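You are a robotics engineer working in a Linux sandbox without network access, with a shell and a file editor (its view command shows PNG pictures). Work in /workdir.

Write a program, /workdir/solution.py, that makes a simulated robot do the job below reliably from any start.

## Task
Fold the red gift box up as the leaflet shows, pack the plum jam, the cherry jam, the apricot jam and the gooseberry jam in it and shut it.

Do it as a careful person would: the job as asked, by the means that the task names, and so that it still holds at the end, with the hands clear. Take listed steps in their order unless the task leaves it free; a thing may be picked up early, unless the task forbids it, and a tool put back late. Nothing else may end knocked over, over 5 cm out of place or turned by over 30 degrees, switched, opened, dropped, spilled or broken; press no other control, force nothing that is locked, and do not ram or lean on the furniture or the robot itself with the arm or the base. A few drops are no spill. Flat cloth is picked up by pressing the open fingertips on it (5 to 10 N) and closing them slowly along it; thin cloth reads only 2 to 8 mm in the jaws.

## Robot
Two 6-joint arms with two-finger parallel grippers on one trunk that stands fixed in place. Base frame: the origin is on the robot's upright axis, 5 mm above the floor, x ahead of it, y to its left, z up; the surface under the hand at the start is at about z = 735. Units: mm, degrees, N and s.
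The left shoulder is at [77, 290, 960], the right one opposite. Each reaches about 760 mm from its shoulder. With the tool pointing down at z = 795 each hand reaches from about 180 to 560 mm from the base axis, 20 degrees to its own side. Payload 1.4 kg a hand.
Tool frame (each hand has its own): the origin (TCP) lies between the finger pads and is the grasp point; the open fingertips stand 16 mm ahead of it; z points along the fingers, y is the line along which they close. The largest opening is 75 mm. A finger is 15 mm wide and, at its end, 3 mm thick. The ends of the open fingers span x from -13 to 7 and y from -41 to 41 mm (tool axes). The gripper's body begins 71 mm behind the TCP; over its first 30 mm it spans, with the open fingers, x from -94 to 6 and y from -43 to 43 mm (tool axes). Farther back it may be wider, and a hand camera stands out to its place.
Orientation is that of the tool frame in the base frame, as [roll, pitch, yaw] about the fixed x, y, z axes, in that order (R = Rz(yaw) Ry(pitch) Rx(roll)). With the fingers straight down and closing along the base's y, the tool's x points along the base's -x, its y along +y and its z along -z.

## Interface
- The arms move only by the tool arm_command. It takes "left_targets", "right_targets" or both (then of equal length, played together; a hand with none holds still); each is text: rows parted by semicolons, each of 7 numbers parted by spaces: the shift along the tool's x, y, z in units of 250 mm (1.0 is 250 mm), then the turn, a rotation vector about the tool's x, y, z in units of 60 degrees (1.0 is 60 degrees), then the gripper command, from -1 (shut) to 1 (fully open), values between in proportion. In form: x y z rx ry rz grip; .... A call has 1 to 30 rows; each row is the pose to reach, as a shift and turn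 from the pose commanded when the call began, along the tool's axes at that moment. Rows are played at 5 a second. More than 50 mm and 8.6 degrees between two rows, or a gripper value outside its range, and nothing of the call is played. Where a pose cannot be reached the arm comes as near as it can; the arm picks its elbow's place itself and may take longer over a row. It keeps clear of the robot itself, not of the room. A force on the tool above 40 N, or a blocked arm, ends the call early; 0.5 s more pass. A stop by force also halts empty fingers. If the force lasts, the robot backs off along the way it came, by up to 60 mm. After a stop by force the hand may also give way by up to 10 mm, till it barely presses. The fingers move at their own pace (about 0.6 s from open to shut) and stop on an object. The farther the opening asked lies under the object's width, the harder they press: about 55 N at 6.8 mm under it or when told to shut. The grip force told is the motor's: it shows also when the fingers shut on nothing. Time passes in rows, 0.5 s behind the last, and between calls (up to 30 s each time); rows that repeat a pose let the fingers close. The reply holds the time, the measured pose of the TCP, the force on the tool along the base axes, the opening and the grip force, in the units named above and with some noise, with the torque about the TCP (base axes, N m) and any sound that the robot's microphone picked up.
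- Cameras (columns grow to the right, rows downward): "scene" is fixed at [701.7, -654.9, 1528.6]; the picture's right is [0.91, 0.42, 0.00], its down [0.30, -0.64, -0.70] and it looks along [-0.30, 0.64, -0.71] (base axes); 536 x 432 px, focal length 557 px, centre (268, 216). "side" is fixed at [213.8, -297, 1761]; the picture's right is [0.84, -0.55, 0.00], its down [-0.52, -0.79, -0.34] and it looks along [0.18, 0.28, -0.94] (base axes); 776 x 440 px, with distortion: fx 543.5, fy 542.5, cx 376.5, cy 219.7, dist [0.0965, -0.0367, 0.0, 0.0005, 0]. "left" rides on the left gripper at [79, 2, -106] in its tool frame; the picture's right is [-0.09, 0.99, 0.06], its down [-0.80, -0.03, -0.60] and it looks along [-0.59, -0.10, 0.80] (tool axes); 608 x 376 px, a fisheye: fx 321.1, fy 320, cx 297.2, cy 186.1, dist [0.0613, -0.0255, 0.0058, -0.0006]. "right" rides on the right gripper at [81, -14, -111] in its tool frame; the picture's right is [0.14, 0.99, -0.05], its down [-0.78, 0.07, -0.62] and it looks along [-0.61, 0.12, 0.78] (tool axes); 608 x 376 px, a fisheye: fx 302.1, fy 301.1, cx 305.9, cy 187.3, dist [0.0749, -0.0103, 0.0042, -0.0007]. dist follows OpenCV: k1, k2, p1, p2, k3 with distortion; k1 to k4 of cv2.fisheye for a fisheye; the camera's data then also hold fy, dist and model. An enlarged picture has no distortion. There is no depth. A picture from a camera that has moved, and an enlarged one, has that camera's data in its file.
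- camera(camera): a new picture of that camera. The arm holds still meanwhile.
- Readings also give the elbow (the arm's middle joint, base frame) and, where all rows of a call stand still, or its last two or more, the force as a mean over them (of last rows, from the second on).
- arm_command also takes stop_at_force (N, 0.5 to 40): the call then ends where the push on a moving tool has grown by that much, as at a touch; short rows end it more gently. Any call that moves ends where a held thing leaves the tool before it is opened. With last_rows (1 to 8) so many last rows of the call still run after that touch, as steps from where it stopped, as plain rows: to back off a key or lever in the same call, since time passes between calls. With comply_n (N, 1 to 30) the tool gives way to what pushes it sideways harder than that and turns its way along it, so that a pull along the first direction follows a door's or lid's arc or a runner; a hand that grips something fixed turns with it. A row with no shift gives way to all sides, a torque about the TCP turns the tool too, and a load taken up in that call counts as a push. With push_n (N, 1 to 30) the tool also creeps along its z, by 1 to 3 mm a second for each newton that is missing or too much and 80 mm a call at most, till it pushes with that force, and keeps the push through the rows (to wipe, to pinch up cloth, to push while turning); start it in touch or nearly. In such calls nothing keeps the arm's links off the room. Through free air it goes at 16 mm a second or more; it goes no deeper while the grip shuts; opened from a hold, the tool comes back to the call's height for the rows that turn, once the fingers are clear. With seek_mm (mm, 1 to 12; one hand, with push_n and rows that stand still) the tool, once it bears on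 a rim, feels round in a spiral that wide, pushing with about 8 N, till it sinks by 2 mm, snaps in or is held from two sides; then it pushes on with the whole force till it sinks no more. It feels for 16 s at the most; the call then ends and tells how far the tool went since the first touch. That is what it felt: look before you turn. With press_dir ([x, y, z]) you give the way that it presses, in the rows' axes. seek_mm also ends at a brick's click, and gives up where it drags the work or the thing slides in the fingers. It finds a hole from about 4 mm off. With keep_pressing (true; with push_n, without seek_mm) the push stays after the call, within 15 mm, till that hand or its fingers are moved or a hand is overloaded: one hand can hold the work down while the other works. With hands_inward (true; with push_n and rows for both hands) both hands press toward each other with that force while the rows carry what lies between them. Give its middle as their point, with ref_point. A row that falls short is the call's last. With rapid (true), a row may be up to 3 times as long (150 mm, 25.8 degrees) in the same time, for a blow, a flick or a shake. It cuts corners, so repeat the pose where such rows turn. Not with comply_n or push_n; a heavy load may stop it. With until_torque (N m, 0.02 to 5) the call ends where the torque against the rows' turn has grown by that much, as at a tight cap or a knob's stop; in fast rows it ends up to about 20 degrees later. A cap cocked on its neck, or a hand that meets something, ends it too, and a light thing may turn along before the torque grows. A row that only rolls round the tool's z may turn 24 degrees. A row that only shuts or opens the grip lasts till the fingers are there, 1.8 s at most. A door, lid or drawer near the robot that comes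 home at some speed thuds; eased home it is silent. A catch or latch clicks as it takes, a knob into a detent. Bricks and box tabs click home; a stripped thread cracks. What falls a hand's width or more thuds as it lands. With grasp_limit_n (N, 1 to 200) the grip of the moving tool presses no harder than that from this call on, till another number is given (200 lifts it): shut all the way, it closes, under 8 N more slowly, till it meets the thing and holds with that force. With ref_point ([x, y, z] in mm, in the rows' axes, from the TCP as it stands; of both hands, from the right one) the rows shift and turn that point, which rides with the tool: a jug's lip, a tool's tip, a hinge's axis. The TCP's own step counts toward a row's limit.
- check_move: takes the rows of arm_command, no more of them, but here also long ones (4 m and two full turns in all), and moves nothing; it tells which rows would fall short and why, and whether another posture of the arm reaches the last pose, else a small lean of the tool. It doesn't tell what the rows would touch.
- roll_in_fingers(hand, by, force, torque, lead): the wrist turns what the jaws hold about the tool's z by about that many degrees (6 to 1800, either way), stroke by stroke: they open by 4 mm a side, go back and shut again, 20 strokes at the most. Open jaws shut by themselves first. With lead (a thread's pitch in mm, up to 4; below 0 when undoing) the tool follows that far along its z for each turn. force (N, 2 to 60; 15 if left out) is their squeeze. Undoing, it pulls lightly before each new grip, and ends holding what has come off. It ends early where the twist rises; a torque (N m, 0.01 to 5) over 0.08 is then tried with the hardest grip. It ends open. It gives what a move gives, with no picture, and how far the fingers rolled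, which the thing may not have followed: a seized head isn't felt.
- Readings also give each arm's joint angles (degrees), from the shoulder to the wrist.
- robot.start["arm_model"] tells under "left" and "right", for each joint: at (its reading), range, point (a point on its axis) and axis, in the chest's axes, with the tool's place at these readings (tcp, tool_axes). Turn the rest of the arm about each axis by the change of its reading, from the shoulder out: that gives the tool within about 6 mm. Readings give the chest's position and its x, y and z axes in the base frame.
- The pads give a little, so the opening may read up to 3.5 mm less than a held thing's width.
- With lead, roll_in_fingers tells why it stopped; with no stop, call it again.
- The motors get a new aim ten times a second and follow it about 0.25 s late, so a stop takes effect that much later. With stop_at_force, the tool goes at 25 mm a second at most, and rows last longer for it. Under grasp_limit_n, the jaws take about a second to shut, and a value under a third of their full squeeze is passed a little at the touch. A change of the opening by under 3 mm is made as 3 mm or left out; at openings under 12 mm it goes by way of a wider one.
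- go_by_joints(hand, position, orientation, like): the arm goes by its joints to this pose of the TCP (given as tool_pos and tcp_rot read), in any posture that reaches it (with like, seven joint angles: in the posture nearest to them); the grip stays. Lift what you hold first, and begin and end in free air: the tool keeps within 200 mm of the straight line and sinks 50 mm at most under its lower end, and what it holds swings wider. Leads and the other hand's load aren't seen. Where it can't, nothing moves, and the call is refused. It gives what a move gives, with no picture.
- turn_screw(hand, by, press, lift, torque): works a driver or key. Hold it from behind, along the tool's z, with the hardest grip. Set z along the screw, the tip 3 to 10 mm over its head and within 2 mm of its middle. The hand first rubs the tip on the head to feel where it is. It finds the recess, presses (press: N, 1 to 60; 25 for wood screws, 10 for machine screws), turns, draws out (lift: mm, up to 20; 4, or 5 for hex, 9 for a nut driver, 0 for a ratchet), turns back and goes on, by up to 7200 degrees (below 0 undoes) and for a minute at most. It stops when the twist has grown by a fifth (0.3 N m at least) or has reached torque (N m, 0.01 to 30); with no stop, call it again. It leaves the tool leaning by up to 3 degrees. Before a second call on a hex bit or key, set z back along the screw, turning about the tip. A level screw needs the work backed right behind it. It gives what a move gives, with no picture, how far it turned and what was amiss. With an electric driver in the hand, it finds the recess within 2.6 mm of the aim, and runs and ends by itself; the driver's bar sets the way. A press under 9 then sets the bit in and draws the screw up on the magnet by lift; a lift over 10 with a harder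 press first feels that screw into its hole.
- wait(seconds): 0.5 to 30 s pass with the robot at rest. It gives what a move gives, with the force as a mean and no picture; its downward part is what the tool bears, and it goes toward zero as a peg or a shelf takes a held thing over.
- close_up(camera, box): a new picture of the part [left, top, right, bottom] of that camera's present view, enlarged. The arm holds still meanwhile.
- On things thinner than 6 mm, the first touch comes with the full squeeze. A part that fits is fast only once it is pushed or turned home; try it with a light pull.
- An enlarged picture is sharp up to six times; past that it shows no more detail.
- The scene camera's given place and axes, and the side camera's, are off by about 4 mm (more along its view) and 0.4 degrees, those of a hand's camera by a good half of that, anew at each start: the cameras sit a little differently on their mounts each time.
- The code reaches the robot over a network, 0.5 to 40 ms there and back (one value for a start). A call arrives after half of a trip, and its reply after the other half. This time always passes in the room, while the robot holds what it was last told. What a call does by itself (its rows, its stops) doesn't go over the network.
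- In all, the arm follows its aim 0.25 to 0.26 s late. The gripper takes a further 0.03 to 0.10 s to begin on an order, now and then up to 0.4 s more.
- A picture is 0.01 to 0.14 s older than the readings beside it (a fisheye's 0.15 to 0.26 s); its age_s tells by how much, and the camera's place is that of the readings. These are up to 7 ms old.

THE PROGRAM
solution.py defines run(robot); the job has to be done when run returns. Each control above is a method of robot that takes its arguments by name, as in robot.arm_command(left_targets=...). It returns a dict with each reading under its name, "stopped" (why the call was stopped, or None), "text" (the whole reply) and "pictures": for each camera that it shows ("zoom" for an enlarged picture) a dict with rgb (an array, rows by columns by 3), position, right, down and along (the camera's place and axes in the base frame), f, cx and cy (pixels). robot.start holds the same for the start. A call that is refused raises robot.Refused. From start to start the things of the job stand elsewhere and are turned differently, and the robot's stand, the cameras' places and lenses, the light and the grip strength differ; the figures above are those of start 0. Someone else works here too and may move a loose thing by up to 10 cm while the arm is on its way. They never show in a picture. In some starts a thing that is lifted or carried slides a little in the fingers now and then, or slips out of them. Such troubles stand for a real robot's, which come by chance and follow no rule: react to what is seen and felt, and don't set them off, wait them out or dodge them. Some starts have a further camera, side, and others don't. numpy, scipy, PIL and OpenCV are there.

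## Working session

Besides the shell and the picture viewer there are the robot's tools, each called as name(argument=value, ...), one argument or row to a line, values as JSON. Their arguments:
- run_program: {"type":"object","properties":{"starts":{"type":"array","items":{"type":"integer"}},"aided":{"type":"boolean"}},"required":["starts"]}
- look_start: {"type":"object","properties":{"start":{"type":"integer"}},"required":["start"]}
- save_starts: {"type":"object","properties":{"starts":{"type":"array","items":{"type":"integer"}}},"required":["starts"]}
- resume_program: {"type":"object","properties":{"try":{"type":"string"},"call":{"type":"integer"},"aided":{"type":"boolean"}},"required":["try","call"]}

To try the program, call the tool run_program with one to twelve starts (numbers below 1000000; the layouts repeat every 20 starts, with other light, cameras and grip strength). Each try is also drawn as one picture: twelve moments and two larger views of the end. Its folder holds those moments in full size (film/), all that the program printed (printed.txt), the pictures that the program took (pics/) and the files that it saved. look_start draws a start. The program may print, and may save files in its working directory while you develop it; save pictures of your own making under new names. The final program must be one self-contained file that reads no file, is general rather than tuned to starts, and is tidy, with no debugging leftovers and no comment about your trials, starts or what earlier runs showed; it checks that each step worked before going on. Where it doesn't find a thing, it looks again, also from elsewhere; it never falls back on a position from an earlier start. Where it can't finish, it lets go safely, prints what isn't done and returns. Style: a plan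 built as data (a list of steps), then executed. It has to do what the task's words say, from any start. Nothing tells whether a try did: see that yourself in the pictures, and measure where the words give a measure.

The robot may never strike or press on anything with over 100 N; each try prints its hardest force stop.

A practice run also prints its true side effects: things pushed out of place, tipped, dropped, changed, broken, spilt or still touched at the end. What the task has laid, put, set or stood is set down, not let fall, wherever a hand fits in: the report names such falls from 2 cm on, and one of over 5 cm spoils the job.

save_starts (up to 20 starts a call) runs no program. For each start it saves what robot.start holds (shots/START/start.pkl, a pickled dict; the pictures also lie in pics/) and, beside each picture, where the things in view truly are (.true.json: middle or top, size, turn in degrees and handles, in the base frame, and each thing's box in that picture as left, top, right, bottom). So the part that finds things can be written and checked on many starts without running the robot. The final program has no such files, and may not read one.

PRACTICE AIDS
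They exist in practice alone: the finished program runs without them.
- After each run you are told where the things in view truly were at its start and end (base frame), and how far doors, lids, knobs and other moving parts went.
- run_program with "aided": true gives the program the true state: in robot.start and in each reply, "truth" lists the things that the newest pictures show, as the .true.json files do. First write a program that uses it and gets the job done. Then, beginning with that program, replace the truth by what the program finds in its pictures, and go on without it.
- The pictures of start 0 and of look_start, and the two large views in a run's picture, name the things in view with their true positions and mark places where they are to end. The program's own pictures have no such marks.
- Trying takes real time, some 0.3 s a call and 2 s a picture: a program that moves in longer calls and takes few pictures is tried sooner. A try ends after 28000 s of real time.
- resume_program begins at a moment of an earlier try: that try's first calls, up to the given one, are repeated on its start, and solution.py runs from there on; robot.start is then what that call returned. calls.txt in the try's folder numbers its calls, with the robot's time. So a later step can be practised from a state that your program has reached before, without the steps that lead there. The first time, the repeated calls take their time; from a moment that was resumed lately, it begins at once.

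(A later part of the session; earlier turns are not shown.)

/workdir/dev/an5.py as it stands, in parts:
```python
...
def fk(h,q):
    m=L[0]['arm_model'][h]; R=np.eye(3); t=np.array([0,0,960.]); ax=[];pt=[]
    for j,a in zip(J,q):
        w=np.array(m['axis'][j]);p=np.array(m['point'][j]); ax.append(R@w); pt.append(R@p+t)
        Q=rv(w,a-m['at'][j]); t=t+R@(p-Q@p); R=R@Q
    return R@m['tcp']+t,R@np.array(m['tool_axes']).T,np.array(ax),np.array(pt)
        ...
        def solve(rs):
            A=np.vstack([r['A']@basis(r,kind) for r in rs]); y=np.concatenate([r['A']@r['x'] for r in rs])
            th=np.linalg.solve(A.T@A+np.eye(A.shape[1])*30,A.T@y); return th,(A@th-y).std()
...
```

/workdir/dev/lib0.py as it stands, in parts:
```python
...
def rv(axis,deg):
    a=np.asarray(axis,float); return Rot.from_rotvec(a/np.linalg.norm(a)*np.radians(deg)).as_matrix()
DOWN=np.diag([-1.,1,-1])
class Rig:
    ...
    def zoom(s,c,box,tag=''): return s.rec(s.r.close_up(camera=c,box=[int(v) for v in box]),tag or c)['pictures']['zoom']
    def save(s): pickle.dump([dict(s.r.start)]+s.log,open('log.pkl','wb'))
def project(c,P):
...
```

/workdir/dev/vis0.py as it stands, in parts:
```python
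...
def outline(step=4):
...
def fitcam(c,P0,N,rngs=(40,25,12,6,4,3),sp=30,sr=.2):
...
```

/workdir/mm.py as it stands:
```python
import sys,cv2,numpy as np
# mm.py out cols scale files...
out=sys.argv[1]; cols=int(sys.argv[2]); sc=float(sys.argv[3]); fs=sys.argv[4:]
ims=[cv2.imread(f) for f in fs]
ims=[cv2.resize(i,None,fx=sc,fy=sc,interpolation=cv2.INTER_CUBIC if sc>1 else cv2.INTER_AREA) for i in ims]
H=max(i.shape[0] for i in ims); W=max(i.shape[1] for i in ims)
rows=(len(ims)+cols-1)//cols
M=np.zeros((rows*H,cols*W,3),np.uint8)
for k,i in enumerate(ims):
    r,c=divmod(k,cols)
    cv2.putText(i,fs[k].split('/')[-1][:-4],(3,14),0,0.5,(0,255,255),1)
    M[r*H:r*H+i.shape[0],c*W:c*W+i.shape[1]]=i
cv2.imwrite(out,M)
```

```bash
cd /workdir; sed -n '1,11p' dev/an5.py > dev/an6.py; cat >> dev/an6.py <<'E'
np.set_printoptions(precision=1)
prev=None
for h,d,P,q,n,x in D[:16]:
    c=d['pictures'][h]; qq=np.array(d[h+'_joint angles'])[J]; p,R,ax,pt=fk(h,qq)
    tw=np.array([np.r_[np.cross(a,c['position']-p),a]*np.pi/180 for a,p in zip(ax,pt)]).T
    print(np.linalg.solve(tw,x),None if prev is None else (qq-prev).round().astype(int),qq.round().astype(int)); prev=qq
E
python3 dev/an6.py
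```

```text
[ 1.  -5.1  9.  -9.6  1.6  0.7] None [30 60 51 72 53  0]
[ 2.4 -1.4  1.  -2.9  0.7 -0.1] [ 20 -46  67 -39  35  65] [ 50  14 118  32  89  65]
[ 2.  -2.3  3.4 -6.1  2.4  2.5] [ -6  16 -18  -3 -22 -69] [44 30 99 29 67 -4]
[ 2.2 -1.2  1.4 -4.6  0.3  1.4] [ 18  -1 -17  31  30  -5] [62 29 82 61 97 -9]
[ 2.8 -1.2  0.9 -2.3  2.2 -0.2] [ -4 -24  40 -35  -4 101] [ 59   5 122  25  92  92]
[ 2.1 -2.1  3.  -5.3  0.8  2.5] [ -8  32 -53  42  -2 -69] [50 37 70 67 90 23]
[ 2.3 -1.4  0.7 -2.3  2.1  2.9] [  3 -32  48 -30  -5 -62] [ 53   5 118  37  86 -39]
[ 2.  -1.4  2.1 -4.4  1.2  0. ] [  4  30 -42  24  12  78] [57 36 77 61 98 39]
[ 2.5 -0.7  1.2 -2.3  2.   2.5] [ 13 -20  36 -32  13 -52] [ 70  15 112  29 111 -13]
[ 0.9  0.5 -1.3 -3.3  0.6  0.6] [-20  27 -39  32 -18  -9] [ 50  42  74  61  93 -22]
[ 1.8 -2.7  4.8 -6.   1.3 -0.4] [ 0  6 -6  2 -2  9] [ 50  48  68  63  91 -13]
[ 1.8 -0.5  1.3 -2.9  0.1  0.6] [ 17  -2   5 -12  20   7] [ 67  46  72  51 111  -6]
[ 3.1 -1.1  0.8 -2.3  2.2  0.5] [-10 -38  42  -9 -16  86] [ 56   8 114  42  94  80]
[ 3.  -1.4  1.2 -1.9  2.3  1.5] [  0  -2  26 -42   9 -11] [ 56   6 141   0 104  68]
[ 2.1 -1.8  2.7 -7.3  1.7  1. ] [ -3  37 -66  58 -11   1] [54 43 75 58 93 69]
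[ 1.8 -0.7  1.2 -3.3  1.7  2.4] [  0   0   2  -3  -5 -17] [54 43 77 56 88 52]
```

```bash
cd /workdir; sed -n '1,11p' dev/an5.py > dev/an6.py; cat >> dev/an6.py <<'E'
np.set_printoptions(precision=2)
def ik(h,q,p1,R1):
    q=q.copy()
    for i in range(20):
        p,R,ax,pt=fk(h,q); Jm=np.array([np.r_[np.cross(a,p-z),a] for a,z in zip(ax,pt)]).T
        q+=np.degrees(np.linalg.solve(Jm,np.r_[p1-p,Rot.from_matrix(R1@R.T).as_rotvec()]))
    return q
prev=None
for h,d,P,q,n,x in D[:26]:
    qq=np.array(d[h+'_joint angles'])[J]; qc=ik(h,qq,*d['cmd'][h])
    print(h[0],qq-qc,None if prev is None else (qq-prev).round().astype(int),d[h+'_wrist_force'],d[h+'_ft_torque']); prev=qq
E
python3 dev/an6.py
```

```text
l [-0.21 -1.52  1.61 -1.02  1.1  -0.65] None [-9.1, 5.2, -0.4] [0.04, -0.1, -0.01]
l [-0.18  0.97 -0.37 -0.14 -1.09 -1.19] [ 20 -46  67 -39  35  65] [3.6, -4.0, -0.3] [-0.03, 0.0, -0.03]
l [ 0.38 -1.07  1.08 -1.05  1.    1.  ] [ -6  16 -18  -3 -22 -69] [-5.3, 3.3, 0.3] [0.02, -0.08, 0.07]
l [ 0.   -1.17  0.87 -1.04 -0.98  0.51] [ 18  -1 -17  31  30  -5] [-2.7, 5.2, -0.9] [-0.08, 0.06, 0.05]
l [-0.42  1.18 -0.6   0.76 -0.61 -1.04] [ -4 -24  40 -35  -4 101] [3.8, -3.6, 0.0] [0.07, 0.09, -0.11]
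l [ 0.52 -1.07  0.77 -0.67 -0.57  1.01] [ -8  32 -53  42  -2 -69] [-5.5, 6.6, -1.8] [-0.08, 0.02, 0.03]
l [-0.49  1.12 -0.84  1.02  0.54  0.89] [  3 -32  48 -30  -5 -62] [3.5, -3.3, 0.4] [0.09, 0.03, 0.07]
l [-0.07 -1.45  1.51 -1.1  -0.67 -0.96] [  4  30 -42  24  12  78] [-4.0, 7.5, -0.8] [-0.05, 0.02, -0.05]
l [-0.38  1.15 -0.48  0.89 -0.97  0.94] [ 13 -20  36 -32  13 -52] [1.7, -3.9, -0.4] [0.03, 0.1, 0.02]
l [-0.04 -1.24  1.6  -1.45  0.65  0.73] [-20  27 -39  32 -18  -9] [-4.6, 4.3, -0.6] [0.0, -0.1, 0.08]
l [ 0.39 -1.03  0.93 -0.52  0.72 -0.97] [ 0  6 -6  2 -2  9] [-6.1, 5.6, 0.3] [0.0, -0.11, -0.03]
l [ 0.15  0.99  0.66  0.75 -1.43 -0.64] [ 17  -2   5 -12  20   7] [1.2, -0.3, -2.2] [0.03, 0.11, -0.07]
l [ 0.58  1.19 -1.01  1.18  0.93 -0.77] [-10 -38  42  -9 -16  86] [1.7, -4.4, 0.5] [0.08, -0.04, 0.0]
l [-0.   -0.54 -0.68  1.25 -0.87  0.49] [  0  -2  26 -42   9 -11] [-0.4, 0.1, 1.3] [-0.01, 0.14, 0.0]
l [ 0.41 -1.55  1.53 -1.72  0.83 -0.34] [ -3  37 -66  58 -11   1] [-4.6, 5.5, 0.0] [-0.01, -0.12, -0.01]
l [-0.3   1.8  -0.85  0.96  1.06  1.06] [  0   0   2  -3  -5 -17] [4.3, -5.1, -0.5] [0.09, 0.0, 0.09]
r [ 0.03 -0.69  0.83  0.82  0.96  1.01] [ -20  -31   45  -26  -16 -100] [-3.5, -3.1, -0.2] [-0.09, 0.06, -0.07]
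r [-0.35 -0.72  0.76 -0.57 -0.69 -1.09] [ 16  -2  11 -10  35 115] [-1.8, -4.3, 0.0] [0.05, 0.02, 0.09]
r [ 0.16 -0.35  0.8  -0.92  1.05  0.61] [-22   0 -14  30 -26   0] [-3.8, -0.8, -2.0] [-0.06, -0.06, -0.02]
r [-0.38 -1.1   1.17  0.2  -0.78  0.79] [ 11  18 -19   0   4 -30] [-4.3, -3.1, 0.5] [0.01, 0.08, -0.05]
r [-0.42  0.85 -0.86  1.41 -1.1   0.71] [ 16 -32  46 -36  22  -4] [2.3, 2.5, 0.4] [0.04, 0.12, -0.03]
r [ 0.29 -0.96  1.   -0.82  0.62  1.07] [-16  21 -34  34 -24 -78] [-4.3, -2.8, -0.6] [-0.01, -0.04, -0.05]
r [-0.34  0.11  0.91 -0.92 -0.95 -1.34] [ 23 -22  20 -12  30 137] [0.8, -2.7, -1.4] [0.05, 0.06, 0.1]
r [ 0.03 -0.97  0.98 -0.87  0.81  1.07] [-41  46 -38  19 -41 -76] [-5.2, -1.2, 0.8] [-0.09, -0.08, -0.06]
r [ 0.12  1.42 -0.73  0.79  1.2   1.02] [  0  -8  15 -22 -12 -22] [5.8, 0.9, -1.5] [-0.11, 0.03, -0.03]
r [ 0.21  1.13  0.7  -0.72 -0.79 -1.11] [ -6 -12   2  16  12  54] [0.0, 0.8, -2.1] [0.08, -0.04, 0.07]
```

```bash
cd /workdir; cat > dev/lib1.py <<'E'
np.set_printoptions(suppress=True,precision=1,linewidth=200)
J=[0,1,3,4,5,6]
LAG=np.array([.35,1.1,.95,1,.95,1])
class Arm:
    def __init__(s,h,st):
        m=st['arm_model'][h]; s.h=h
        s.w=np.array(m['axis'])[J]; s.w/=np.linalg.norm(s.w,axis=1)[:,None]; s.pt=np.array(m['point'])[J]; s.at=np.array(m['at'])[J]; s.rng=np.array(m['range'])[J]
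        s.tcp=np.array(m['tcp']); s.R0=Rot.from_matrix(np.array(m['tool_axes']).T).as_matrix(); s.chest=np.array([0,0,960.])
        s.q=s.at.copy(); s.cmd=s.fk(s.q)[:2]; s.grip=1; s.dp=np.zeros(3); s.dR=np.eye(3); s.goal=s.tip()
    def fk(s,q):
        R=np.eye(3); t=s.chest; ax=[];pt=[]
        Qs=Rot.from_rotvec(s.w*np.radians(q-s.at)[:,None]).as_matrix()
        for w,p,Q in zip(s.w,s.pt,Qs):
            ax.append(R@w); pt.append(R@p+t); t=t+R@(p-Q@p); R=R@Q
        return R@s.tcp+t,R@s.R0,np.array(ax),np.array(pt)
    def ik(s,p1,R1,q):
        q=q.copy()
        for i in range(30):
            p,R,ax,pt=s.fk(q); Jm=np.hstack([np.cross(ax,p-pt),ax*200]).T
            e=np.r_[p1-p,200*Rot.from_matrix(R1@R.T).as_rotvec()]
            if abs(e).max()<.01: break
            d=np.degrees(np.linalg.solve(Jm.T@Jm+np.eye(6),Jm.T@e)); q+=d*min(1,15/abs(d).max())
        return q
    def tip(s):
        p,R=s.fk(s.q)[:2]; return p+R@TIP+s.dp,s.dR@R
    def qfor(s,p,R,q):
        R=s.dR.T@R; return s.ik(p-s.dp-R@TIP,R,q)
TIP=np.array([0,0,16.])
NAMES={'LS':'left side','RS':'right side','LFE':'left front ear','RFE':'right front ear','LBE':'left back ear','RBE':'right back ear','FW':'front wall','WT':'wall top','IW':'inner wall','BW':'back wall','LID':'lid','LW':'left lid wing','RW':'right lid wing','FL':'lid flap'}
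def ori(yaw=0,tilt=0,az=0):
    "camera on the side yaw+180; the fingers point toward azimuth az by tilt"
    return rv([np.sin(np.radians(az)),-np.cos(np.radians(az)),0],tilt)@rv([0,0,1],yaw)@DOWN
class Rig1(Rig):
    def __init__(s,robot):
        s.r=robot; s.log=[]; s.last=dict(robot.start); s.arm={h:Arm(h,robot.start) for h in('left','right')}; s.n=0
    def rec(s,r,tag=''):
        s.last={**s.last,**r}; d=dict(s.last); d['tag']=tag; d['cmd']={h:a.cmd for h,a in s.arm.items()}; s.log.append(d)
        for h,a in s.arm.items():
            if h+'_tool_pos' in r: a.q=np.array(r[h+'_joint angles'])[J]
        if r.get('stopped') or 'out of reach' in r['text']: print('!!',r.get('stopped'),[l for l in r['text'].split('\n') if 'reach' in l])
        return r
    def T(s): return {t['name']:t for t in s.last['truth']}
    def box(s):
        T=s.T(); b=T['red gift box']; yaw=b['yaw']-180
        return np.array(b['centre'],float),rv([0,0,1],yaw)
    def ang(s):
        T=s.T(); return {k:T['red gift box '+n]['now'] for k,n in NAMES.items() if 'red gift box '+n in T}
    def show(s,tag,h=None):
        b=s.T()['red gift box']; c,Rb=s.box()
        print(tag,'box',*[int(v) for v in b['centre']],int(b['yaw']),b['tilt'],' '.join(f'{k}={v:.0f}' for k,v in s.ang().items() if abs(v)>.5),*((h[0],Rb.T@(s.arm[h].tip()[0]-c),'F',np.array(s.last[h+'_wrist_force']),'gap',s.last[h+'_finger_gap']) if h else ()))
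    def joints(s,h,p,R):
        a=s.arm[h]; p=np.array(p,float); q=a.qfor(p,R,a.q); pp,RR=a.fk(q)[:2]
        r=s.r.go_by_joints(hand=h,position=[float(v) for v in pp],orientation=[float(v) for v in Rot.from_matrix(RR).as_euler('xyz',degrees=True)])
        a.cmd=(pp,RR); a.goal=(p,R); return s.rec(r)
    def play(s,rows,**kw):
        n=max(len(v) for v in rows.values())
        for i in range(0,n,30):
            arg={}
            for h,v in rows.items():
                a=s.arm[h]; v=(v+[v[-1]]*n)[:n][i:i+30]; p0,R0=a.cmd; out=[]
                for q,g in v:
                    p,R=a.fk(q)[:2]; out.append(' '.join('%.5f'%x for x in [*(R0.T@(p-p0)/250),*(np.degrees(Rot.from_matrix(R0.T@R).as_rotvec())/60),g]))
                a.cmd=(p,R); a.qc=q; arg[h+'_targets']='; '.join(out)
            r=s.rec(s.r.arm_command(**arg,**kw))
        return r
    def rows(s,h,poses,step=25,grip=None,hold=0,ff=1):
        a=s.arm[h]; p0,R0=a.goal; q=a.qfor(p0,R0,a.q); rows=[]; sg=np.zeros(6)
        if grip is not None: a.grip=grip
        for p,R in poses:
            p=np.array(p,float); R=R0 if R is None else R
            w=Rot.from_matrix(R@R0.T).as_rotvec(); n=int(max(1,np.ceil(np.linalg.norm(p-p0)/step),np.ceil(np.degrees(np.linalg.norm(w))/5)))
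            for f in (np.arange(n)+1)/n:
                q1=a.qfor(p0+f*(p-p0),Rot.from_rotvec(w*f).as_matrix()@R0,q); sg=np.clip(sg+np.clip((q1-q)/.15,-1,1),-1,1); q=q1
                if (q<a.rng[:,0]+1).any() or (q>a.rng[:,1]-1).any(): print('limit',h,q)
                rows.append((q+LAG*sg*ff,a.grip))
            p0,R0=p,R
        a.goal=(p0,R0)
        return rows+rows[-1:]*hold
    def path(s,h,poses,step=25,grip=None,hold=0,ff=1,**kw): return s.play({h:s.rows(h,poses,step,grip,hold,ff)},rapid=True,**kw)
    def move(s,h,p,R=None,**kw): return s.path(h,[(p,R)],**kw)
    def settle(s,h,n=2):
        a=s.arm[h]
        for i in range(n):
            q=a.qfor(*a.goal,a.q); e=q-a.q
            s.play({h:[(q+LAG*np.clip(e/.15,-1,1),a.grip)]*2})
    def jaws(s,h,g):
        a=s.arm[h]; a.grip=g; s.play({h:[(a.qc,g)]*2})
    def fix(s,h,keep=None):
        a=s.arm[h]; s.rec(s.r.wait(seconds=.5)); c=s.cam(h); b,Rb=s.box(); P,N=outline()
        if keep is not None: k=keep(P); P,N=P[k],N[k]
        x,g,q,n,o=fitcam(c,P@Rb.T+b,N@Rb.T); p,R=a.fk(a.q)[:2]; p=p+R@TIP
        a.dR=Rot.from_rotvec(x[3:]).as_matrix(); a.dp=c['position']+x[:3]+a.dR@(p-c['position'])-p
        print('fix',h,g.sum(),a.dp,np.degrees(x[3:]))
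    def snap(s,p,rad=80,cams=('scene',)):
        for cam in cams:
            c=s.r.start['pictures'][cam]; q=project(c,p)[0]; r=rad*c['f']/np.linalg.norm(p-c['position']); H,W=c['rgb'].shape[:2]
            z=s.zoom(cam,[max(0,q[0]-r*W/H),max(0,q[1]-r),min(W,q[0]+r*W/H),min(H,q[1]+r)])
            cv2.imwrite('s%02d.png'%s.n,z['rgb'][:,:,::-1]); s.n+=1
    def hsnap(s,h):
        cv2.imwrite('s%02d.png'%s.n,s.cam(h)['rgb'][:,:,::-1]); s.n+=1
E
cat > mk.sh <<'E'
(cat dev/lib0.py; grep -v '^from lib0' dev/vis0.py; cat dev/lib1.py dev/$1.py) > solution.py
E
cat > dev/e2.py <<'E'
def run(robot):
    g=Rig1(robot); L,R='left','right'
    g.joints(L,[330,150,900],DOWN); g.joints(R,[330,-250,900],DOWN)
    c,Rb=g.box(); W=lambda u,v,z:c+Rb@[u,v,z]
    for yaw,gr in((0,1),(-45,1),(-90,1),(-90,-1)):
        g.move(L,W(0,220,30),ori(yaw),grip=gr,hold=3); g.snap(W(0,220,90),130)
    # hold
    g.move(R,W(0,-100,60),Rb@ori(0,15,90),grip=-1); g.fix(R)
    g.move(R,W(0,-100,10)); g.show('pre',R)
    for z in(4,0,-4,-8,-14):
        g.move(R,W(0,-100,z),step=4); g.show(f'z{z}',R)
    O=Rb@ori(-90,10,180)
    g.path(L,[(W(160,150,60),O),(W(158,30,50),O)],grip=-1); g.fix(L)
    g.move(L,W(158,30,10)); g.show('pre',L); g.settle(L); g.show('set',L)
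    for z in(4,0,-4):
        g.move(L,W(158,30,z),step=3); g.show(f'z{z}',L)
    g.hsnap(L)
    for u in(148,138,128,118):
        g.move(L,W(u,30,-3),step=4); g.show(f'u{u}',L)
    g.snap(W(130,30,10),50); g.hsnap(L)
    for u,z in((118,3),(116,10),(112,18),(106,26),(98,32),(85,35),(70,35)):
        g.move(L,W(u,30,z),step=3); g.show(f'u{u} z{z}',L)
        if z in(10,26,35): g.snap(W(120,30,20),50)
    g.move(L,W(130,30,80)); g.show('end',L)
    g.save()
E
sh mk.sh e2
```

```text
(no output)
```

run_program(
  starts=[16],
  aided=true,
)

```text
start 16: the program ran to its end; ended at 47 s after 47 calls; force stops 0; side effects: jam box back is still touched; picture: runs/005_start16/film.png
truly, at the start (base frame, mm): red gift box middle [386.0, -31.0, 736.0], turned 179.0 degrees; plum jam middle [597.0, -182.0, 763.0], turned 37.0 degrees; red gift box inside top [386.0, -33.0, 738.0], turned 179.0 degrees; cherry jam middle [645.0, -10.0, 763.0], turned -122.0 degrees; apricot jam middle [617.0, -100.0, 763.0], turned 0.0 degrees; gooseberry jam middle [566.0, -290.0, 763.0], turned -155.0 degrees; red gift box right front ear middle [272.0, 74.0, 736.0], turned to -0.0 degrees (shut 90.0, open 0.0); red gift box lid middle [381.0, -230.0, 736.0], turned to 0.0 degrees (shut 90.0, open 0.0); red gift box right side middle [269.0, -28.0, 736.0], turned to 0.0 degrees (shut 90.0, open 0.0); red gift box back wall middle [384.0, -133.0, 736.0], turned to -0.0 degrees (shut 90.0, open 0.0); red gift box left lid wing middle [488.0, -236.0, 736.0], turned to 0.0 degrees (shut 90.0, open 0.0); red gift box lid flap middle [379.0, -323.0, 736.0], turned to 0.0 degrees (shut 90.0, open 0.0); red gift box right lid wing middle [275.0, -231.0, 736.0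], turned to 0.0 degrees (shut 90.0, open 0.0); red gift box front wall middle [389.0, 71.0, 736.0], turned to -0.0 degrees (shut 90.0, open 0.0); red gift box wall top middle [390.0, 100.0, 736.0], turned to -0.0 degrees (shut 90.0, open 0.0); red gift box left back ear middle [501.0, -136.0, 736.0], turned to 0.0 degrees (shut 90.0, open 0.0)
truly, at the end (base frame, mm): red gift box middle [386.0, -31.0, 736.0], turned 179.0 degrees; plum jam middle [597.0, -182.0, 763.0], turned 37.0 degrees; red gift box inside top [386.0, -33.0, 738.0], turned 179.0 degrees; cherry jam middle [645.0, -10.0, 763.0], turned -122.0 degrees; apricot jam middle [617.0, -100.0, 763.0], turned 0.0 degrees; gooseberry jam middle [566.0, -290.0, 763.0], turned -155.0 degrees; red gift box back wall middle [384.0, -133.0, 736.0], turned to -0.0 degrees (shut 90.0, open 0.0); red gift box front wall middle [389.0, 71.0, 736.0], turned to -0.0 degrees (shut 90.0, open 0.0); red gift box lid middle [381.0, -230.0, 736.0], turned to 0.0 degrees (shut 90.0, open 0.0); red gift box left front ear middle [506.0, 69.0, 736.0], turned to -0.0 degrees (shut 90.0, open 0.0); red gift box wall top middle [390.0, 100.0, 736.0], turned to 0.0 degrees (shut 90.0, open 0.0); red gift box right back ear middle [267.0, -130.0, 736.0], turned to 0.0 degrees (shut 90.0, open 0.0); red gift box left back ear middle [501.0, -136.0, 736.0], turned to 0.0 degrees (shut 90.0, open 0.0); red gift box left side middle [504.0, -34.0, 736.0], turned to 0.0 degrees (shut 90.0, open 0.0); red gift box inner wall middle [391.0, 129.0, 736.0], turned to -0.0 degrees (shut 90.0, open 0.0); red gift box right lid wing middle [275.0, -230.0, 736.0], turned to 0.0 degrees (shut 90.0, open 0.0)
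truly, parts that move: red gift box right front ear turns from 90 (shut) to 0 (open) degrees: -0 at the start, -0 to -0 on the way, -0 at the end; red gift box lid turns from 90 (shut) to 0 (open) degrees: 0 at the start, 0 to 0 on the way, 0 at the end; red gift box right side turns from 90 (shut) to 0 (open) degrees: 0 at the start, 0 to 0 on the way, 0 at the end; red gift box back wall turns from 90 (shut) to 0 (open) degrees: -0 at the start, -0 to -0 on the way, -0 at the end; red gift box left lid wing turns from 90 (shut) to 0 (open) degrees: 0 at the start, 0 to 0 on the way, 0 at the end; red gift box lid flap turns from 90 (shut) to 0 (open) degrees: 0 at the start, 0 to 0 on the way, 0 at the end; red gift box right lid wing turns from 90 (shut) to 0 (open) degrees: 0 at the start, 0 to 0 on the way, 0 at the end; red gift box front wall turns from 90 (shut) to 0 (open) degrees: -0 at the start, -0 to -0 on the way, -0 at the end
105.9    5.6] F [-0.9  0.   1.9] gap 0.0
z4 box 386 -31 736 179 0  r [  -1.2 -102.6    2. ] F [-0.2  0.5  2.3] gap 0.0
z0 box 386 -31 736 179 0  r [  -1.  -102.5   -0.4] F [-2.5 -0.1  3.8] gap 0.0
z-4 box 386 -31 736 179 0  r [  -1.3 -102.7   -0.8] F [-3.1 -1.7  6.7] gap 0.0
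z-8 box 386 -31 736 179 0  r [  -1.7 -101.6   -0.9] F [-4.4 -2.3  8. ] gap 0.0
z-14 box 386 -31 736 179 0  r [  -1.8 -102.    -1.5] F [-3.8 -3.  11.8] gap 0.0
fix left 48 [-3.7 -2.9 -3.7] [-0.1 -1.2  2.8]
pre box 386 -31 736 179 0  l [71.9 85.4  5.3] F [ 0.7 -2.1  0.7] gap 0.0
set box 386 -31 736 179 0  l [71.1 86.9  3.6] F [-3.8  2.7  0.8] gap 0.0
z4 box 386 -31 736 179 0  l [71.7 85.2  1.4] F [-1.2  1.3  3.1] gap 0.0
z0 box 386 -31 736 179 0  l [72.2 85.2  1.8] F [-6.9  2.7  4. ] gap 0.0
z-4 box 386 -31 736 179 0  l [72.5 84.9  1.7] F [-6.9  5.5  5.5] gap 0.0
u148 box 386 -31 736 179 0  l [70.1 82.9  1.1] F [ 7.3 -3.8  6.1] gap 0.0
u138 box 386 -31 736 179 0  l [71.  84.7  2.3] F [-6.5  6.9  4.2] gap 0.0
u128 box 386 -31 736 179 0  l [69.4 82.1  1.9] F [ 6.1 -0.9  6.1] gap 0.0
u118 box 386 -31 736 179 0  l [68.3 79.3  2.3] F [4.9 0.9 4.3] gap 0.0
u118 z3 box 386 -31 736 179 0  l [57.6 68.7  3.4] F [ 6.2 -3.9  0.6] gap 0.0
u116 z10 box 386 -31 736 179 0  l [57.3 69.6 11.1] F [-0.1 -0.8 -0.9] gap 0.0
u112 z18 box 386 -31 736 179 0  l [56.6 67.5 15.3] F [ 1.2 -0.6 -0.2] gap 0.0
limit left [ 36.2  82.   19.7  87.7  84.1 -58.1]
limit left [ 36.3  81.8  19.7  87.9  84.1 -58. ]
limit left [ 36.4  81.6  19.7  88.1  84.1 -57.9]
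limit left [ 36.5  81.4  19.7  88.3  84.1 -57.9]
u106 z26 box 386 -31 736 179 0  l [48.2 69.4 17. ] F [ 5.6 -3.8 -1.9] gap 0.0
u98 z32 box 386 -31 736 179 0  l [47.7 65.1 21.2] F [ 6.2 -5.1 -2.8] gap 0.0
limit left [ 37.1  78.9  23.3  87.2  84.  -57.2]
limit left [ 37.3  78.8  23.3  87.2  84.  -57.1]
limit left [ 37.4  78.7  23.3  87.3  83.9 -56.9]
limit left [ 37.6  78.6  23.3  87.4  83.9 -56.8]
limit left [ 37.7  78.5  23.3  87.5  83.9 -56.6]
u85 z35 box 386 -31 736 179 0  l [41.1 62.2 26.4] F [ 0.4  1.4 -1.9] gap 0.0
u70 z35 box 386 -31 736 179 0  l [40.8 51.  30.7] F [ 2.8 -0.4 -1.5] gap 0.0
limit left [ 37.5  76.4  24.7  88.1  83.9 -56.9]
limit left [ 36.4  75.3  24.7  89.4  84.1 -57.9]
limit left [ 35.4  74.2  24.7  90.5  84.3 -59. ]
!! None ['left hand out of reach, approached as far as the arm can: row 3 (row 3: joint 4 at its end (1 is at the shoulder); short by 7.0 mm and 0.0 degrees)']
end box 386 -31 736 179 0  l [54.9 77.8 55.5] F [ 6.9 -5.5 -0.6] gap 0.0
```

```bash
cd /workdir; head -c 1500 runs/005_start16/printed.txt | grep -v ^limit; python3 mm.py m.png 3 0.9 runs/005_start16/s0[0-4].png runs/005_start16/film/08*
```

```text
fix right 150 [ 0.9 -7.8 -5.1] [-2.9  1.9 -0.6]
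pre box 386 -31 736 179 0  r [  -8.8 -105.9    5.6] F [-0.9  0.   1.9] gap 0.0
z4 box 386 -31 736 179 0  r [  -1.2 -102.6    2. ] F [-0.2  0.5  2.3] gap 0.0
z0 box 386 -31 736 179 0  r [  -1.  -102.5   -0.4] F [-2.5 -0.1  3.8] gap 0.0
z-4 box 386 -31 736 179 0  r [  -1.3 -102.7   -0.8] F [-3.1 -1.7  6.7] gap 0.0
z-8 box 386 -31 736 179 0  r [  -1.7 -101.6   -0.9] F [-4.4 -2.3  8. ] gap 0.0
z-14 box 386 -31 736 179 0  r [  -1.8 -102.    -1.5] F [-3.8 -3.  11.8] gap 0.0
fix left 48 [-3.7 -2.9 -3.7] [-0.1 -1.2  2.8]
pre box 386 -31 736 179 0  l [71.9 85.4  5.3] F [ 0.7 -2.1  0.7] gap 0.0
set box 386 -31 736 179 0  l [71.1 86.9  3.6] F [-3.8  2.7  0.8] gap 0.0
z4 box 386 -31 736 179 0  l [71.7 85.2  1.4] F [-1.2  1.3  3.1] gap 0.0
z0 box 386 -31 736 179 0  l [72.2 85.2  1.8] F [-6.9  2.7  4. ] gap 0.0
z-4 box 386 -31 736 179 0  l [72.5 84.9  1.7] F [-6.9  5.5  5.5] gap 0.0
u148 box 386 -31 736 179 0  l [70.1 82.9  1.1] F [ 7.3 -3.8  6.1] gap 0.0
u138 box 386 -31 736 179 0  l [71.  84.7  2.3] F [-6.5  6.9  4.2] gap 0.0
u128 box 386 -31 736 179 0  l [69.4 82.1  1.9] F [ 6.1 -0.9  6.1] gap 0.0
u118 box 386 -31 736 179 0  l [68.3 79.3  2.3] F [4.9 0.9 4.3] gap 0.0
u118 z3 box 386 -31 736 179 0  l [57.6 68.7  3.4] F [ 6.2 -3.9  0.6] gap 0.0
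u116 z10 box 386 -31 736 179 0  l [57.3 69.6 11.1] F [-0.1 -0.8 -0.9] gap 0.0
u112 z18 box 386 -31 736 179 0  l [56.6 67.5 15.3] F [ 1.2 -0.6 -0.2] gap 0.0
```

View /workdir/m.png

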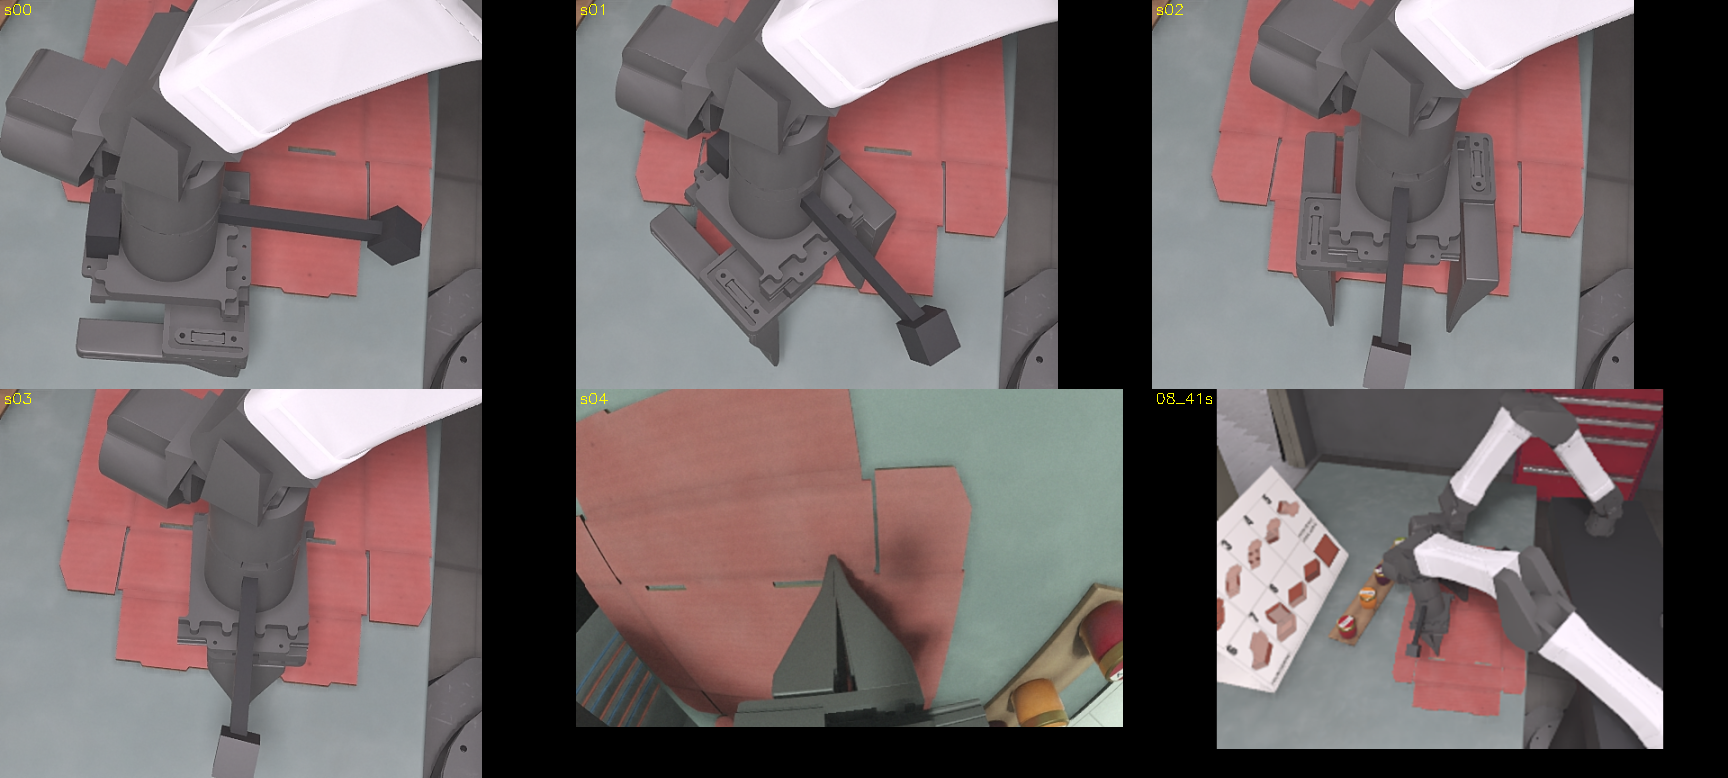

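```bash
cd /workdir; cat > dev/an0.py <<'E'
import pickle,sys,numpy as np
L=pickle.load(open(sys.argv[1]+'/log.pkl','rb'))
std=('t:','left_','right_','chest','taken','left joints allow','right joints allow')
for i,d in enumerate(L):
    x=[l for l in d['text'].split('\n') if not l.startswith(std) and 'times' not in l]
    if x: print(i,x)
    if 18<i<25: print(i,d['t'],d['left_tool_pos'],d['cmd']['left'][0].round(),d['left_joint angles'],d['stopped'])
E
python3 dev/an0.py runs/005_start16; head -5 runs/005_start16/printed.txt
```

```text
19 20.7 [388.7, 190.9, 778.4] [390. 189. 782.] [25.2, 34.4, 0.0, 108.6, 37.5, 90.4, -64.9] None
20 23.9 [470.8, 48.6, 793.3] [466.  49. 783.] [33.9, 75.6, 0.0, 26.5, 83.4, 84.2, -57.9] None
21 24.9 [469.7, 48.6, 791.9] [466.  49. 783.] [33.9, 75.5, 0.0, 27.0, 83.2, 84.1, -57.5] None
22 24.9 [469.7, 48.6, 791.9] [466.  49. 783.] [33.9, 75.5, 0.0, 27.0, 83.2, 84.1, -57.5] None
23 26.0 [466.1, 56.1, 760.6] [467.  59. 753.] [33.8, 79.0, 0.0, 27.6, 82.1, 84.7, -60.8] None
24 27.0 [463.1, 57.6, 758.5] [458.  59. 751.] [33.7, 79.9, 0.0, 26.5, 83.2, 84.6, -60.3] None
47 ['left hand out of reach, approached as far as the arm can: row 3 (row 3: joint 4 at its end (1 is at the shoulder); short by 7.0 mm and 0.0 degrees)']
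fix right 150 [ 0.9 -7.8 -5.1] [-2.9  1.9 -0.6]
pre box 386 -31 736 179 0  r [  -8.8 -105.9    5.6] F [-0.9  0.   1.9] gap 0.0
z4 box 386 -31 736 179 0  r [  -1.2 -102.6    2. ] F [-0.2  0.5  2.3] gap 0.0
z0 box 386 -31 736 179 0  r [  -1.  -102.5   -0.4] F [-2.5 -0.1  3.8] gap 0.0
z-4 box 386 -31 736 179 0  r [  -1.3 -102.7   -0.8] F [-3.1 -1.7  6.7] gap 0.0
```

```bash
cd /workdir; python3 - <<'E'
s=open('dev/lib1.py').read()
a=s.index("    def ik(s"); b=s.index("    def tip(s)")
s=s[:a]+'''    def ik(s,p1,R1,q):
        q=q.copy(); lo=s.rng[:,0]+3; hi=s.rng[:,1]-3
        for i in range(60):
            p,R,ax,pt=s.fk(q); p=p+R@TIP; Jm=np.hstack([np.cross(ax,p-pt),ax*20]).T
            e=np.r_[p1-p,20*Rot.from_matrix(R1@R.T).as_rotvec()]
            free=np.ones(6,bool)
            for k in range(3):
                A=Jm*free; d=np.degrees(np.linalg.solve(A.T@A+np.eye(6),A.T@e)); bad=((q>=hi)&(d>0))|((q<=lo)&(d<0))
                if not bad.any(): break
                free&=~bad
            if abs(d).max()<.002: break
            q=np.clip(q+d*min(1,8/abs(d).max()),lo,hi)
        s.miss=np.degrees(np.linalg.norm(e[3:])/20)
        return q
'''+s[b:]
s=s.replace("s.ik(p-s.dp-R@TIP,R,q)","s.ik(p-s.dp,R,q)")
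s=s.replace("                if (q<a.rng[:,0]+1).any() or (q>a.rng[:,1]-1).any(): print('limit',h,q)\n","")
s=s.replace("        a.goal=(p0,R0)\n","        a.goal=(p0,R0)\n        if a.miss>1: print('miss',h,round(a.miss),q)\n")
s=s.replace("print(tag,'box',*[int(v) for v in b['centre']],int(b['yaw']),b['tilt'],","bx=[*[int(v) for v in b['centre']],int(b['yaw']),b['tilt']]; old=getattr(s,'bx',0); s.bx=bx\n        print(tag,*(['box',*bx] if bx!=old else []),")
s=s.replace("'F',np.array(s.last[h+'_wrist_force']),'gap',s.last[h+'_finger_gap'])","'F',np.array(s.last[h+'_wrist_force']).round().astype(int),s.last[h+'_finger_gap'] if s.last[h+'_finger_gap']>.5 else '')")
open('dev/lib1.py','w').write(s)
E
cat > dev/e2.py <<'E'
def run(robot):
    g=Rig1(robot); L,R='left','right'
    g.joints(L,[330,150,900],DOWN); g.joints(R,[330,-250,900],DOWN)
    c,Rb=g.box(); W=lambda u,v,z:c+Rb@[u,v,z]
    g.move(R,W(0,-100,60),Rb@ori(0,15,90),grip=-1); g.fix(R)
    g.move(R,W(0,-100,10)); g.move(R,W(0,-100,-14),step=4); g.show('hold',R)
    O=Rb@ori(-90,0,0)
    g.path(L,[(W(-120,150,60),O),(W(-153,40,50),O)],grip=-1); g.fix(L)
    g.move(L,W(-153,40,10)); g.show('pre',L); g.settle(L); g.show('set',L)
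    for z in(2,-4):
        g.move(L,W(-153,40,z),step=3); g.show(f'z{z}',L)
    g.hsnap(L)
    for u in(143,133,123,113):
        g.move(L,W(-u,40,-3),step=4); g.show(f'u{u}',L)
    g.snap(W(-130,40,10),50,('side',)); g.hsnap(L)
    for u,z in((113,3),(112,10),(108,18),(102,26),(94,32),(85,35),(70,35)):
        g.move(L,W(-u,40,z),step=3); g.show(f'u{u} z{z}',L)
        if z in(10,26,32): g.hsnap(L)
    g.move(L,W(-130,40,80)); g.show('end',L)
    g.save()
E
sh mk.sh e2
```

```text
(no output)
```

run_program(
  starts=[16],
  aided=true,
)

```text
start 16: the program ran to its end; ended at 33 s after 33 calls; force stops 0; side effects: jam box back is still touched; picture: runs/006_start16/film.png
truly, at the start (base frame, mm): red gift box middle [386.0, -31.0, 736.0], turned 179.0 degrees; plum jam middle [597.0, -182.0, 763.0], turned 37.0 degrees; red gift box inside top [386.0, -33.0, 738.0], turned 179.0 degrees; cherry jam middle [645.0, -10.0, 763.0], turned -122.0 degrees; apricot jam middle [617.0, -100.0, 763.0], turned 0.0 degrees; gooseberry jam middle [566.0, -290.0, 763.0], turned -155.0 degrees; red gift box right front ear middle [272.0, 74.0, 736.0], turned to -0.0 degrees (shut 90.0, open 0.0); red gift box lid middle [381.0, -230.0, 736.0], turned to 0.0 degrees (shut 90.0, open 0.0); red gift box right side middle [269.0, -28.0, 736.0], turned to 0.0 degrees (shut 90.0, open 0.0); red gift box back wall middle [384.0, -133.0, 736.0], turned to -0.0 degrees (shut 90.0, open 0.0); red gift box left lid wing middle [488.0, -236.0, 736.0], turned to 0.0 degrees (shut 90.0, open 0.0); red gift box lid flap middle [379.0, -323.0, 736.0], turned to 0.0 degrees (shut 90.0, open 0.0); red gift box right lid wing middle [275.0, -231.0, 736.0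], turned to 0.0 degrees (shut 90.0, open 0.0); red gift box front wall middle [389.0, 71.0, 736.0], turned to -0.0 degrees (shut 90.0, open 0.0); red gift box wall top middle [390.0, 100.0, 736.0], turned to -0.0 degrees (shut 90.0, open 0.0); red gift box left back ear middle [501.0, -136.0, 736.0], turned to 0.0 degrees (shut 90.0, open 0.0)
truly, at the end (base frame, mm): red gift box middle [386.0, -31.0, 736.0], turned 179.0 degrees; plum jam middle [597.0, -182.0, 763.0], turned 37.0 degrees; red gift box inside top [386.0, -32.0, 738.0], turned 179.0 degrees; cherry jam middle [645.0, -10.0, 763.0], turned -122.0 degrees; apricot jam middle [617.0, -100.0, 763.0], turned 0.0 degrees; gooseberry jam middle [566.0, -290.0, 763.0], turned -155.0 degrees; red gift box back wall middle [384.0, -133.0, 736.0], turned to -0.0 degrees (shut 90.0, open 0.0); red gift box lid middle [381.0, -230.0, 736.0], turned to 0.0 degrees (shut 90.0, open 0.0); red gift box right side middle [269.0, -28.0, 736.0], turned to 0.0 degrees (shut 90.0, open 0.0); red gift box left back ear middle [501.0, -135.0, 736.0], turned to 0.0 degrees (shut 90.0, open 0.0); red gift box right back ear middle [267.0, -129.0, 736.0], turned to 0.0 degrees (shut 90.0, open 0.0); red gift box left lid wing middle [488.0, -236.0, 736.0], turned to 0.0 degrees (shut 90.0, open 0.0); red gift box right lid wing middle [275.0, -230.0, 736.0], turned to 0.0 degrees (shut 90.0, open 0.0); red gift box right front ear middle [272.0, 75.0, 736.0], turned to -0.0 degrees (shut 90.0, open 0.0); red gift box left side middle [504.0, -34.0, 736.0], turned to 0.0 degrees (shut 90.0, open 0.0); red gift box lid flap middle [379.0, -322.0, 736.0], turned to -0.0 degrees (shut 90.0, open 0.0)
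truly, parts that move: red gift box right front ear turns from 90 (shut) to 0 (open) degrees: -0 at the start, -0 to -0 on the way, -0 at the end; red gift box lid turns from 90 (shut) to 0 (open) degrees: 0 at the start, 0 to 0 on the way, 0 at the end; red gift box right side turns from 90 (shut) to 0 (open) degrees: 0 at the start, 0 to 0 on the way, 0 at the end; red gift box back wall turns from 90 (shut) to 0 (open) degrees: -0 at the start, -0 to -0 on the way, -0 at the end; red gift box left lid wing turns from 90 (shut) to 0 (open) degrees: 0 at the start, 0 to 0 on the way, 0 at the end; red gift box lid flap turns from 90 (shut) to 0 (open) degrees: 0 at the start, 0 to 0 on the way, -0 at the end; red gift box right lid wing turns from 90 (shut) to 0 (open) degrees: 0 at the start, 0 to 0 on the way, 0 at the end; red gift box front wall turns from 90 (shut) to 0 (open) degrees: -0 at the start, -0 to -0 on the way, -0 at the end
fix right 149 [ 1.2 -7.9 -5. ] [-3.   2.  -0.6]
hold box 386 -31 736 179 0  r [   0.4 -102.7   -1.6] F [-1 -2 12] 
fix left 79 [-1.2 42.   9.7] [-4.4  1.4 -1.6]
pre  l [-158.5   47.2    5.8] F [-2  3  1] 
set  l [-153.6   40.8    9.7] F [ 1 -2  2] 
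z2  l [-154.7   41.1    5.3] F [-1  0  3] 
z-4  l [-156.4   40.7    0.7] F [-1  2  4] 
!! None ['left hand out of reach, approached as far as the arm can: row 2 (row 2: the arm would meet the other arm; short by 3.0 mm and 0.0 degrees)']
u143  l [-154.6   42.1    0.6] F [-4  5  4] 
!! None ['left hand out of reach, approached as far as the arm can: row 2 (row 2: the arm would meet the other arm; short by 6.0 mm and 0.0 degrees)']
u133  l [-154.6   42.1    0.6] F [-5  5  2] 
!! None ['left hand out of reach, approached as far as the arm can: row 2 (row 2: the arm would meet the other arm; short by 6.0 mm and 0.0 degrees)']
u123  l [-154.6   42.1    0.6] F [-3  5  4] 
!! None ['left hand out of reach, approached as far as the arm can: row 2 (row 2: the arm would meet the other arm; short by 6.0 mm and 0.0 degrees)']
u113  l [-154.6   42.1    0.6] F [-5  5  4] 
u113 z3  l [-154.6   42.     2.1] F [-2  1 -3] 
u112 z10  l [-152.7   40.7    7.4] F [-1 -2 -3] 
u108 z18  l [-151.    43.4   12.5] F [-1  0 -4] 
u102 z26  l [-140.5   42.    23.2] F [ 0  0 -3] 
u94 z32  l [-132.7   41.2   28.9] F [-3  5  1] 
u85 z35  l [-122.9   40.7   34.8] F [-3  6  2] 
u70 z35  l [-106.7   40.8   35.9] F [-5  6  1] 
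end  l [-172.2   40.9   78.1] F [ 2 -5  0]
```

```bash
cd /workdir; cat > dev/e2.py <<'E'
def run(robot):
    g=Rig1(robot); L,R='left','right'
    g.joints(L,[330,150,900],DOWN); g.joints(R,[330,-250,900],DOWN)
    c,Rb=g.box(); W=lambda u,v,z:c+Rb@[u,v,z]
    g.move(R,W(0,-100,60),Rb@ori(0,15,90),grip=1); g.fix(R)
    g.move(R,W(0,-60,20),Rb@ori(90,35,90)); g.move(R,W(0,-60,-20),step=4); g.show('hold',R)
    O=Rb@ori(-90,10,-90)
    g.path(L,[(W(-120,150,60),O),(W(-140,90,50),O)],grip=-1); g.fix(L)
    g.move(L,W(-153,60,10)); g.show('pre',L); g.settle(L); g.show('set',L)
    for z in(2,-4):
        g.move(L,W(-153,60,z),step=3); g.show(f'z{z}',L)
    g.hsnap(L)
    for u in(143,133,123,113):
        g.move(L,W(-u,60,-3),step=4); g.show(f'u{u}',L)
    g.snap(W(-130,60,10),50,('side',)); g.hsnap(L)
    for u,z in((113,3),(112,10),(108,18),(102,26),(94,32),(85,35),(70,35)):
        g.move(L,W(-u,60,z),step=3); g.show(f'u{u} z{z}',L)
        if z in(10,26,32): g.hsnap(L)
    g.move(L,W(-130,60,80)); g.show('end',L)
    g.save()
E
sh mk.sh e2
```

```text
(no output)
```

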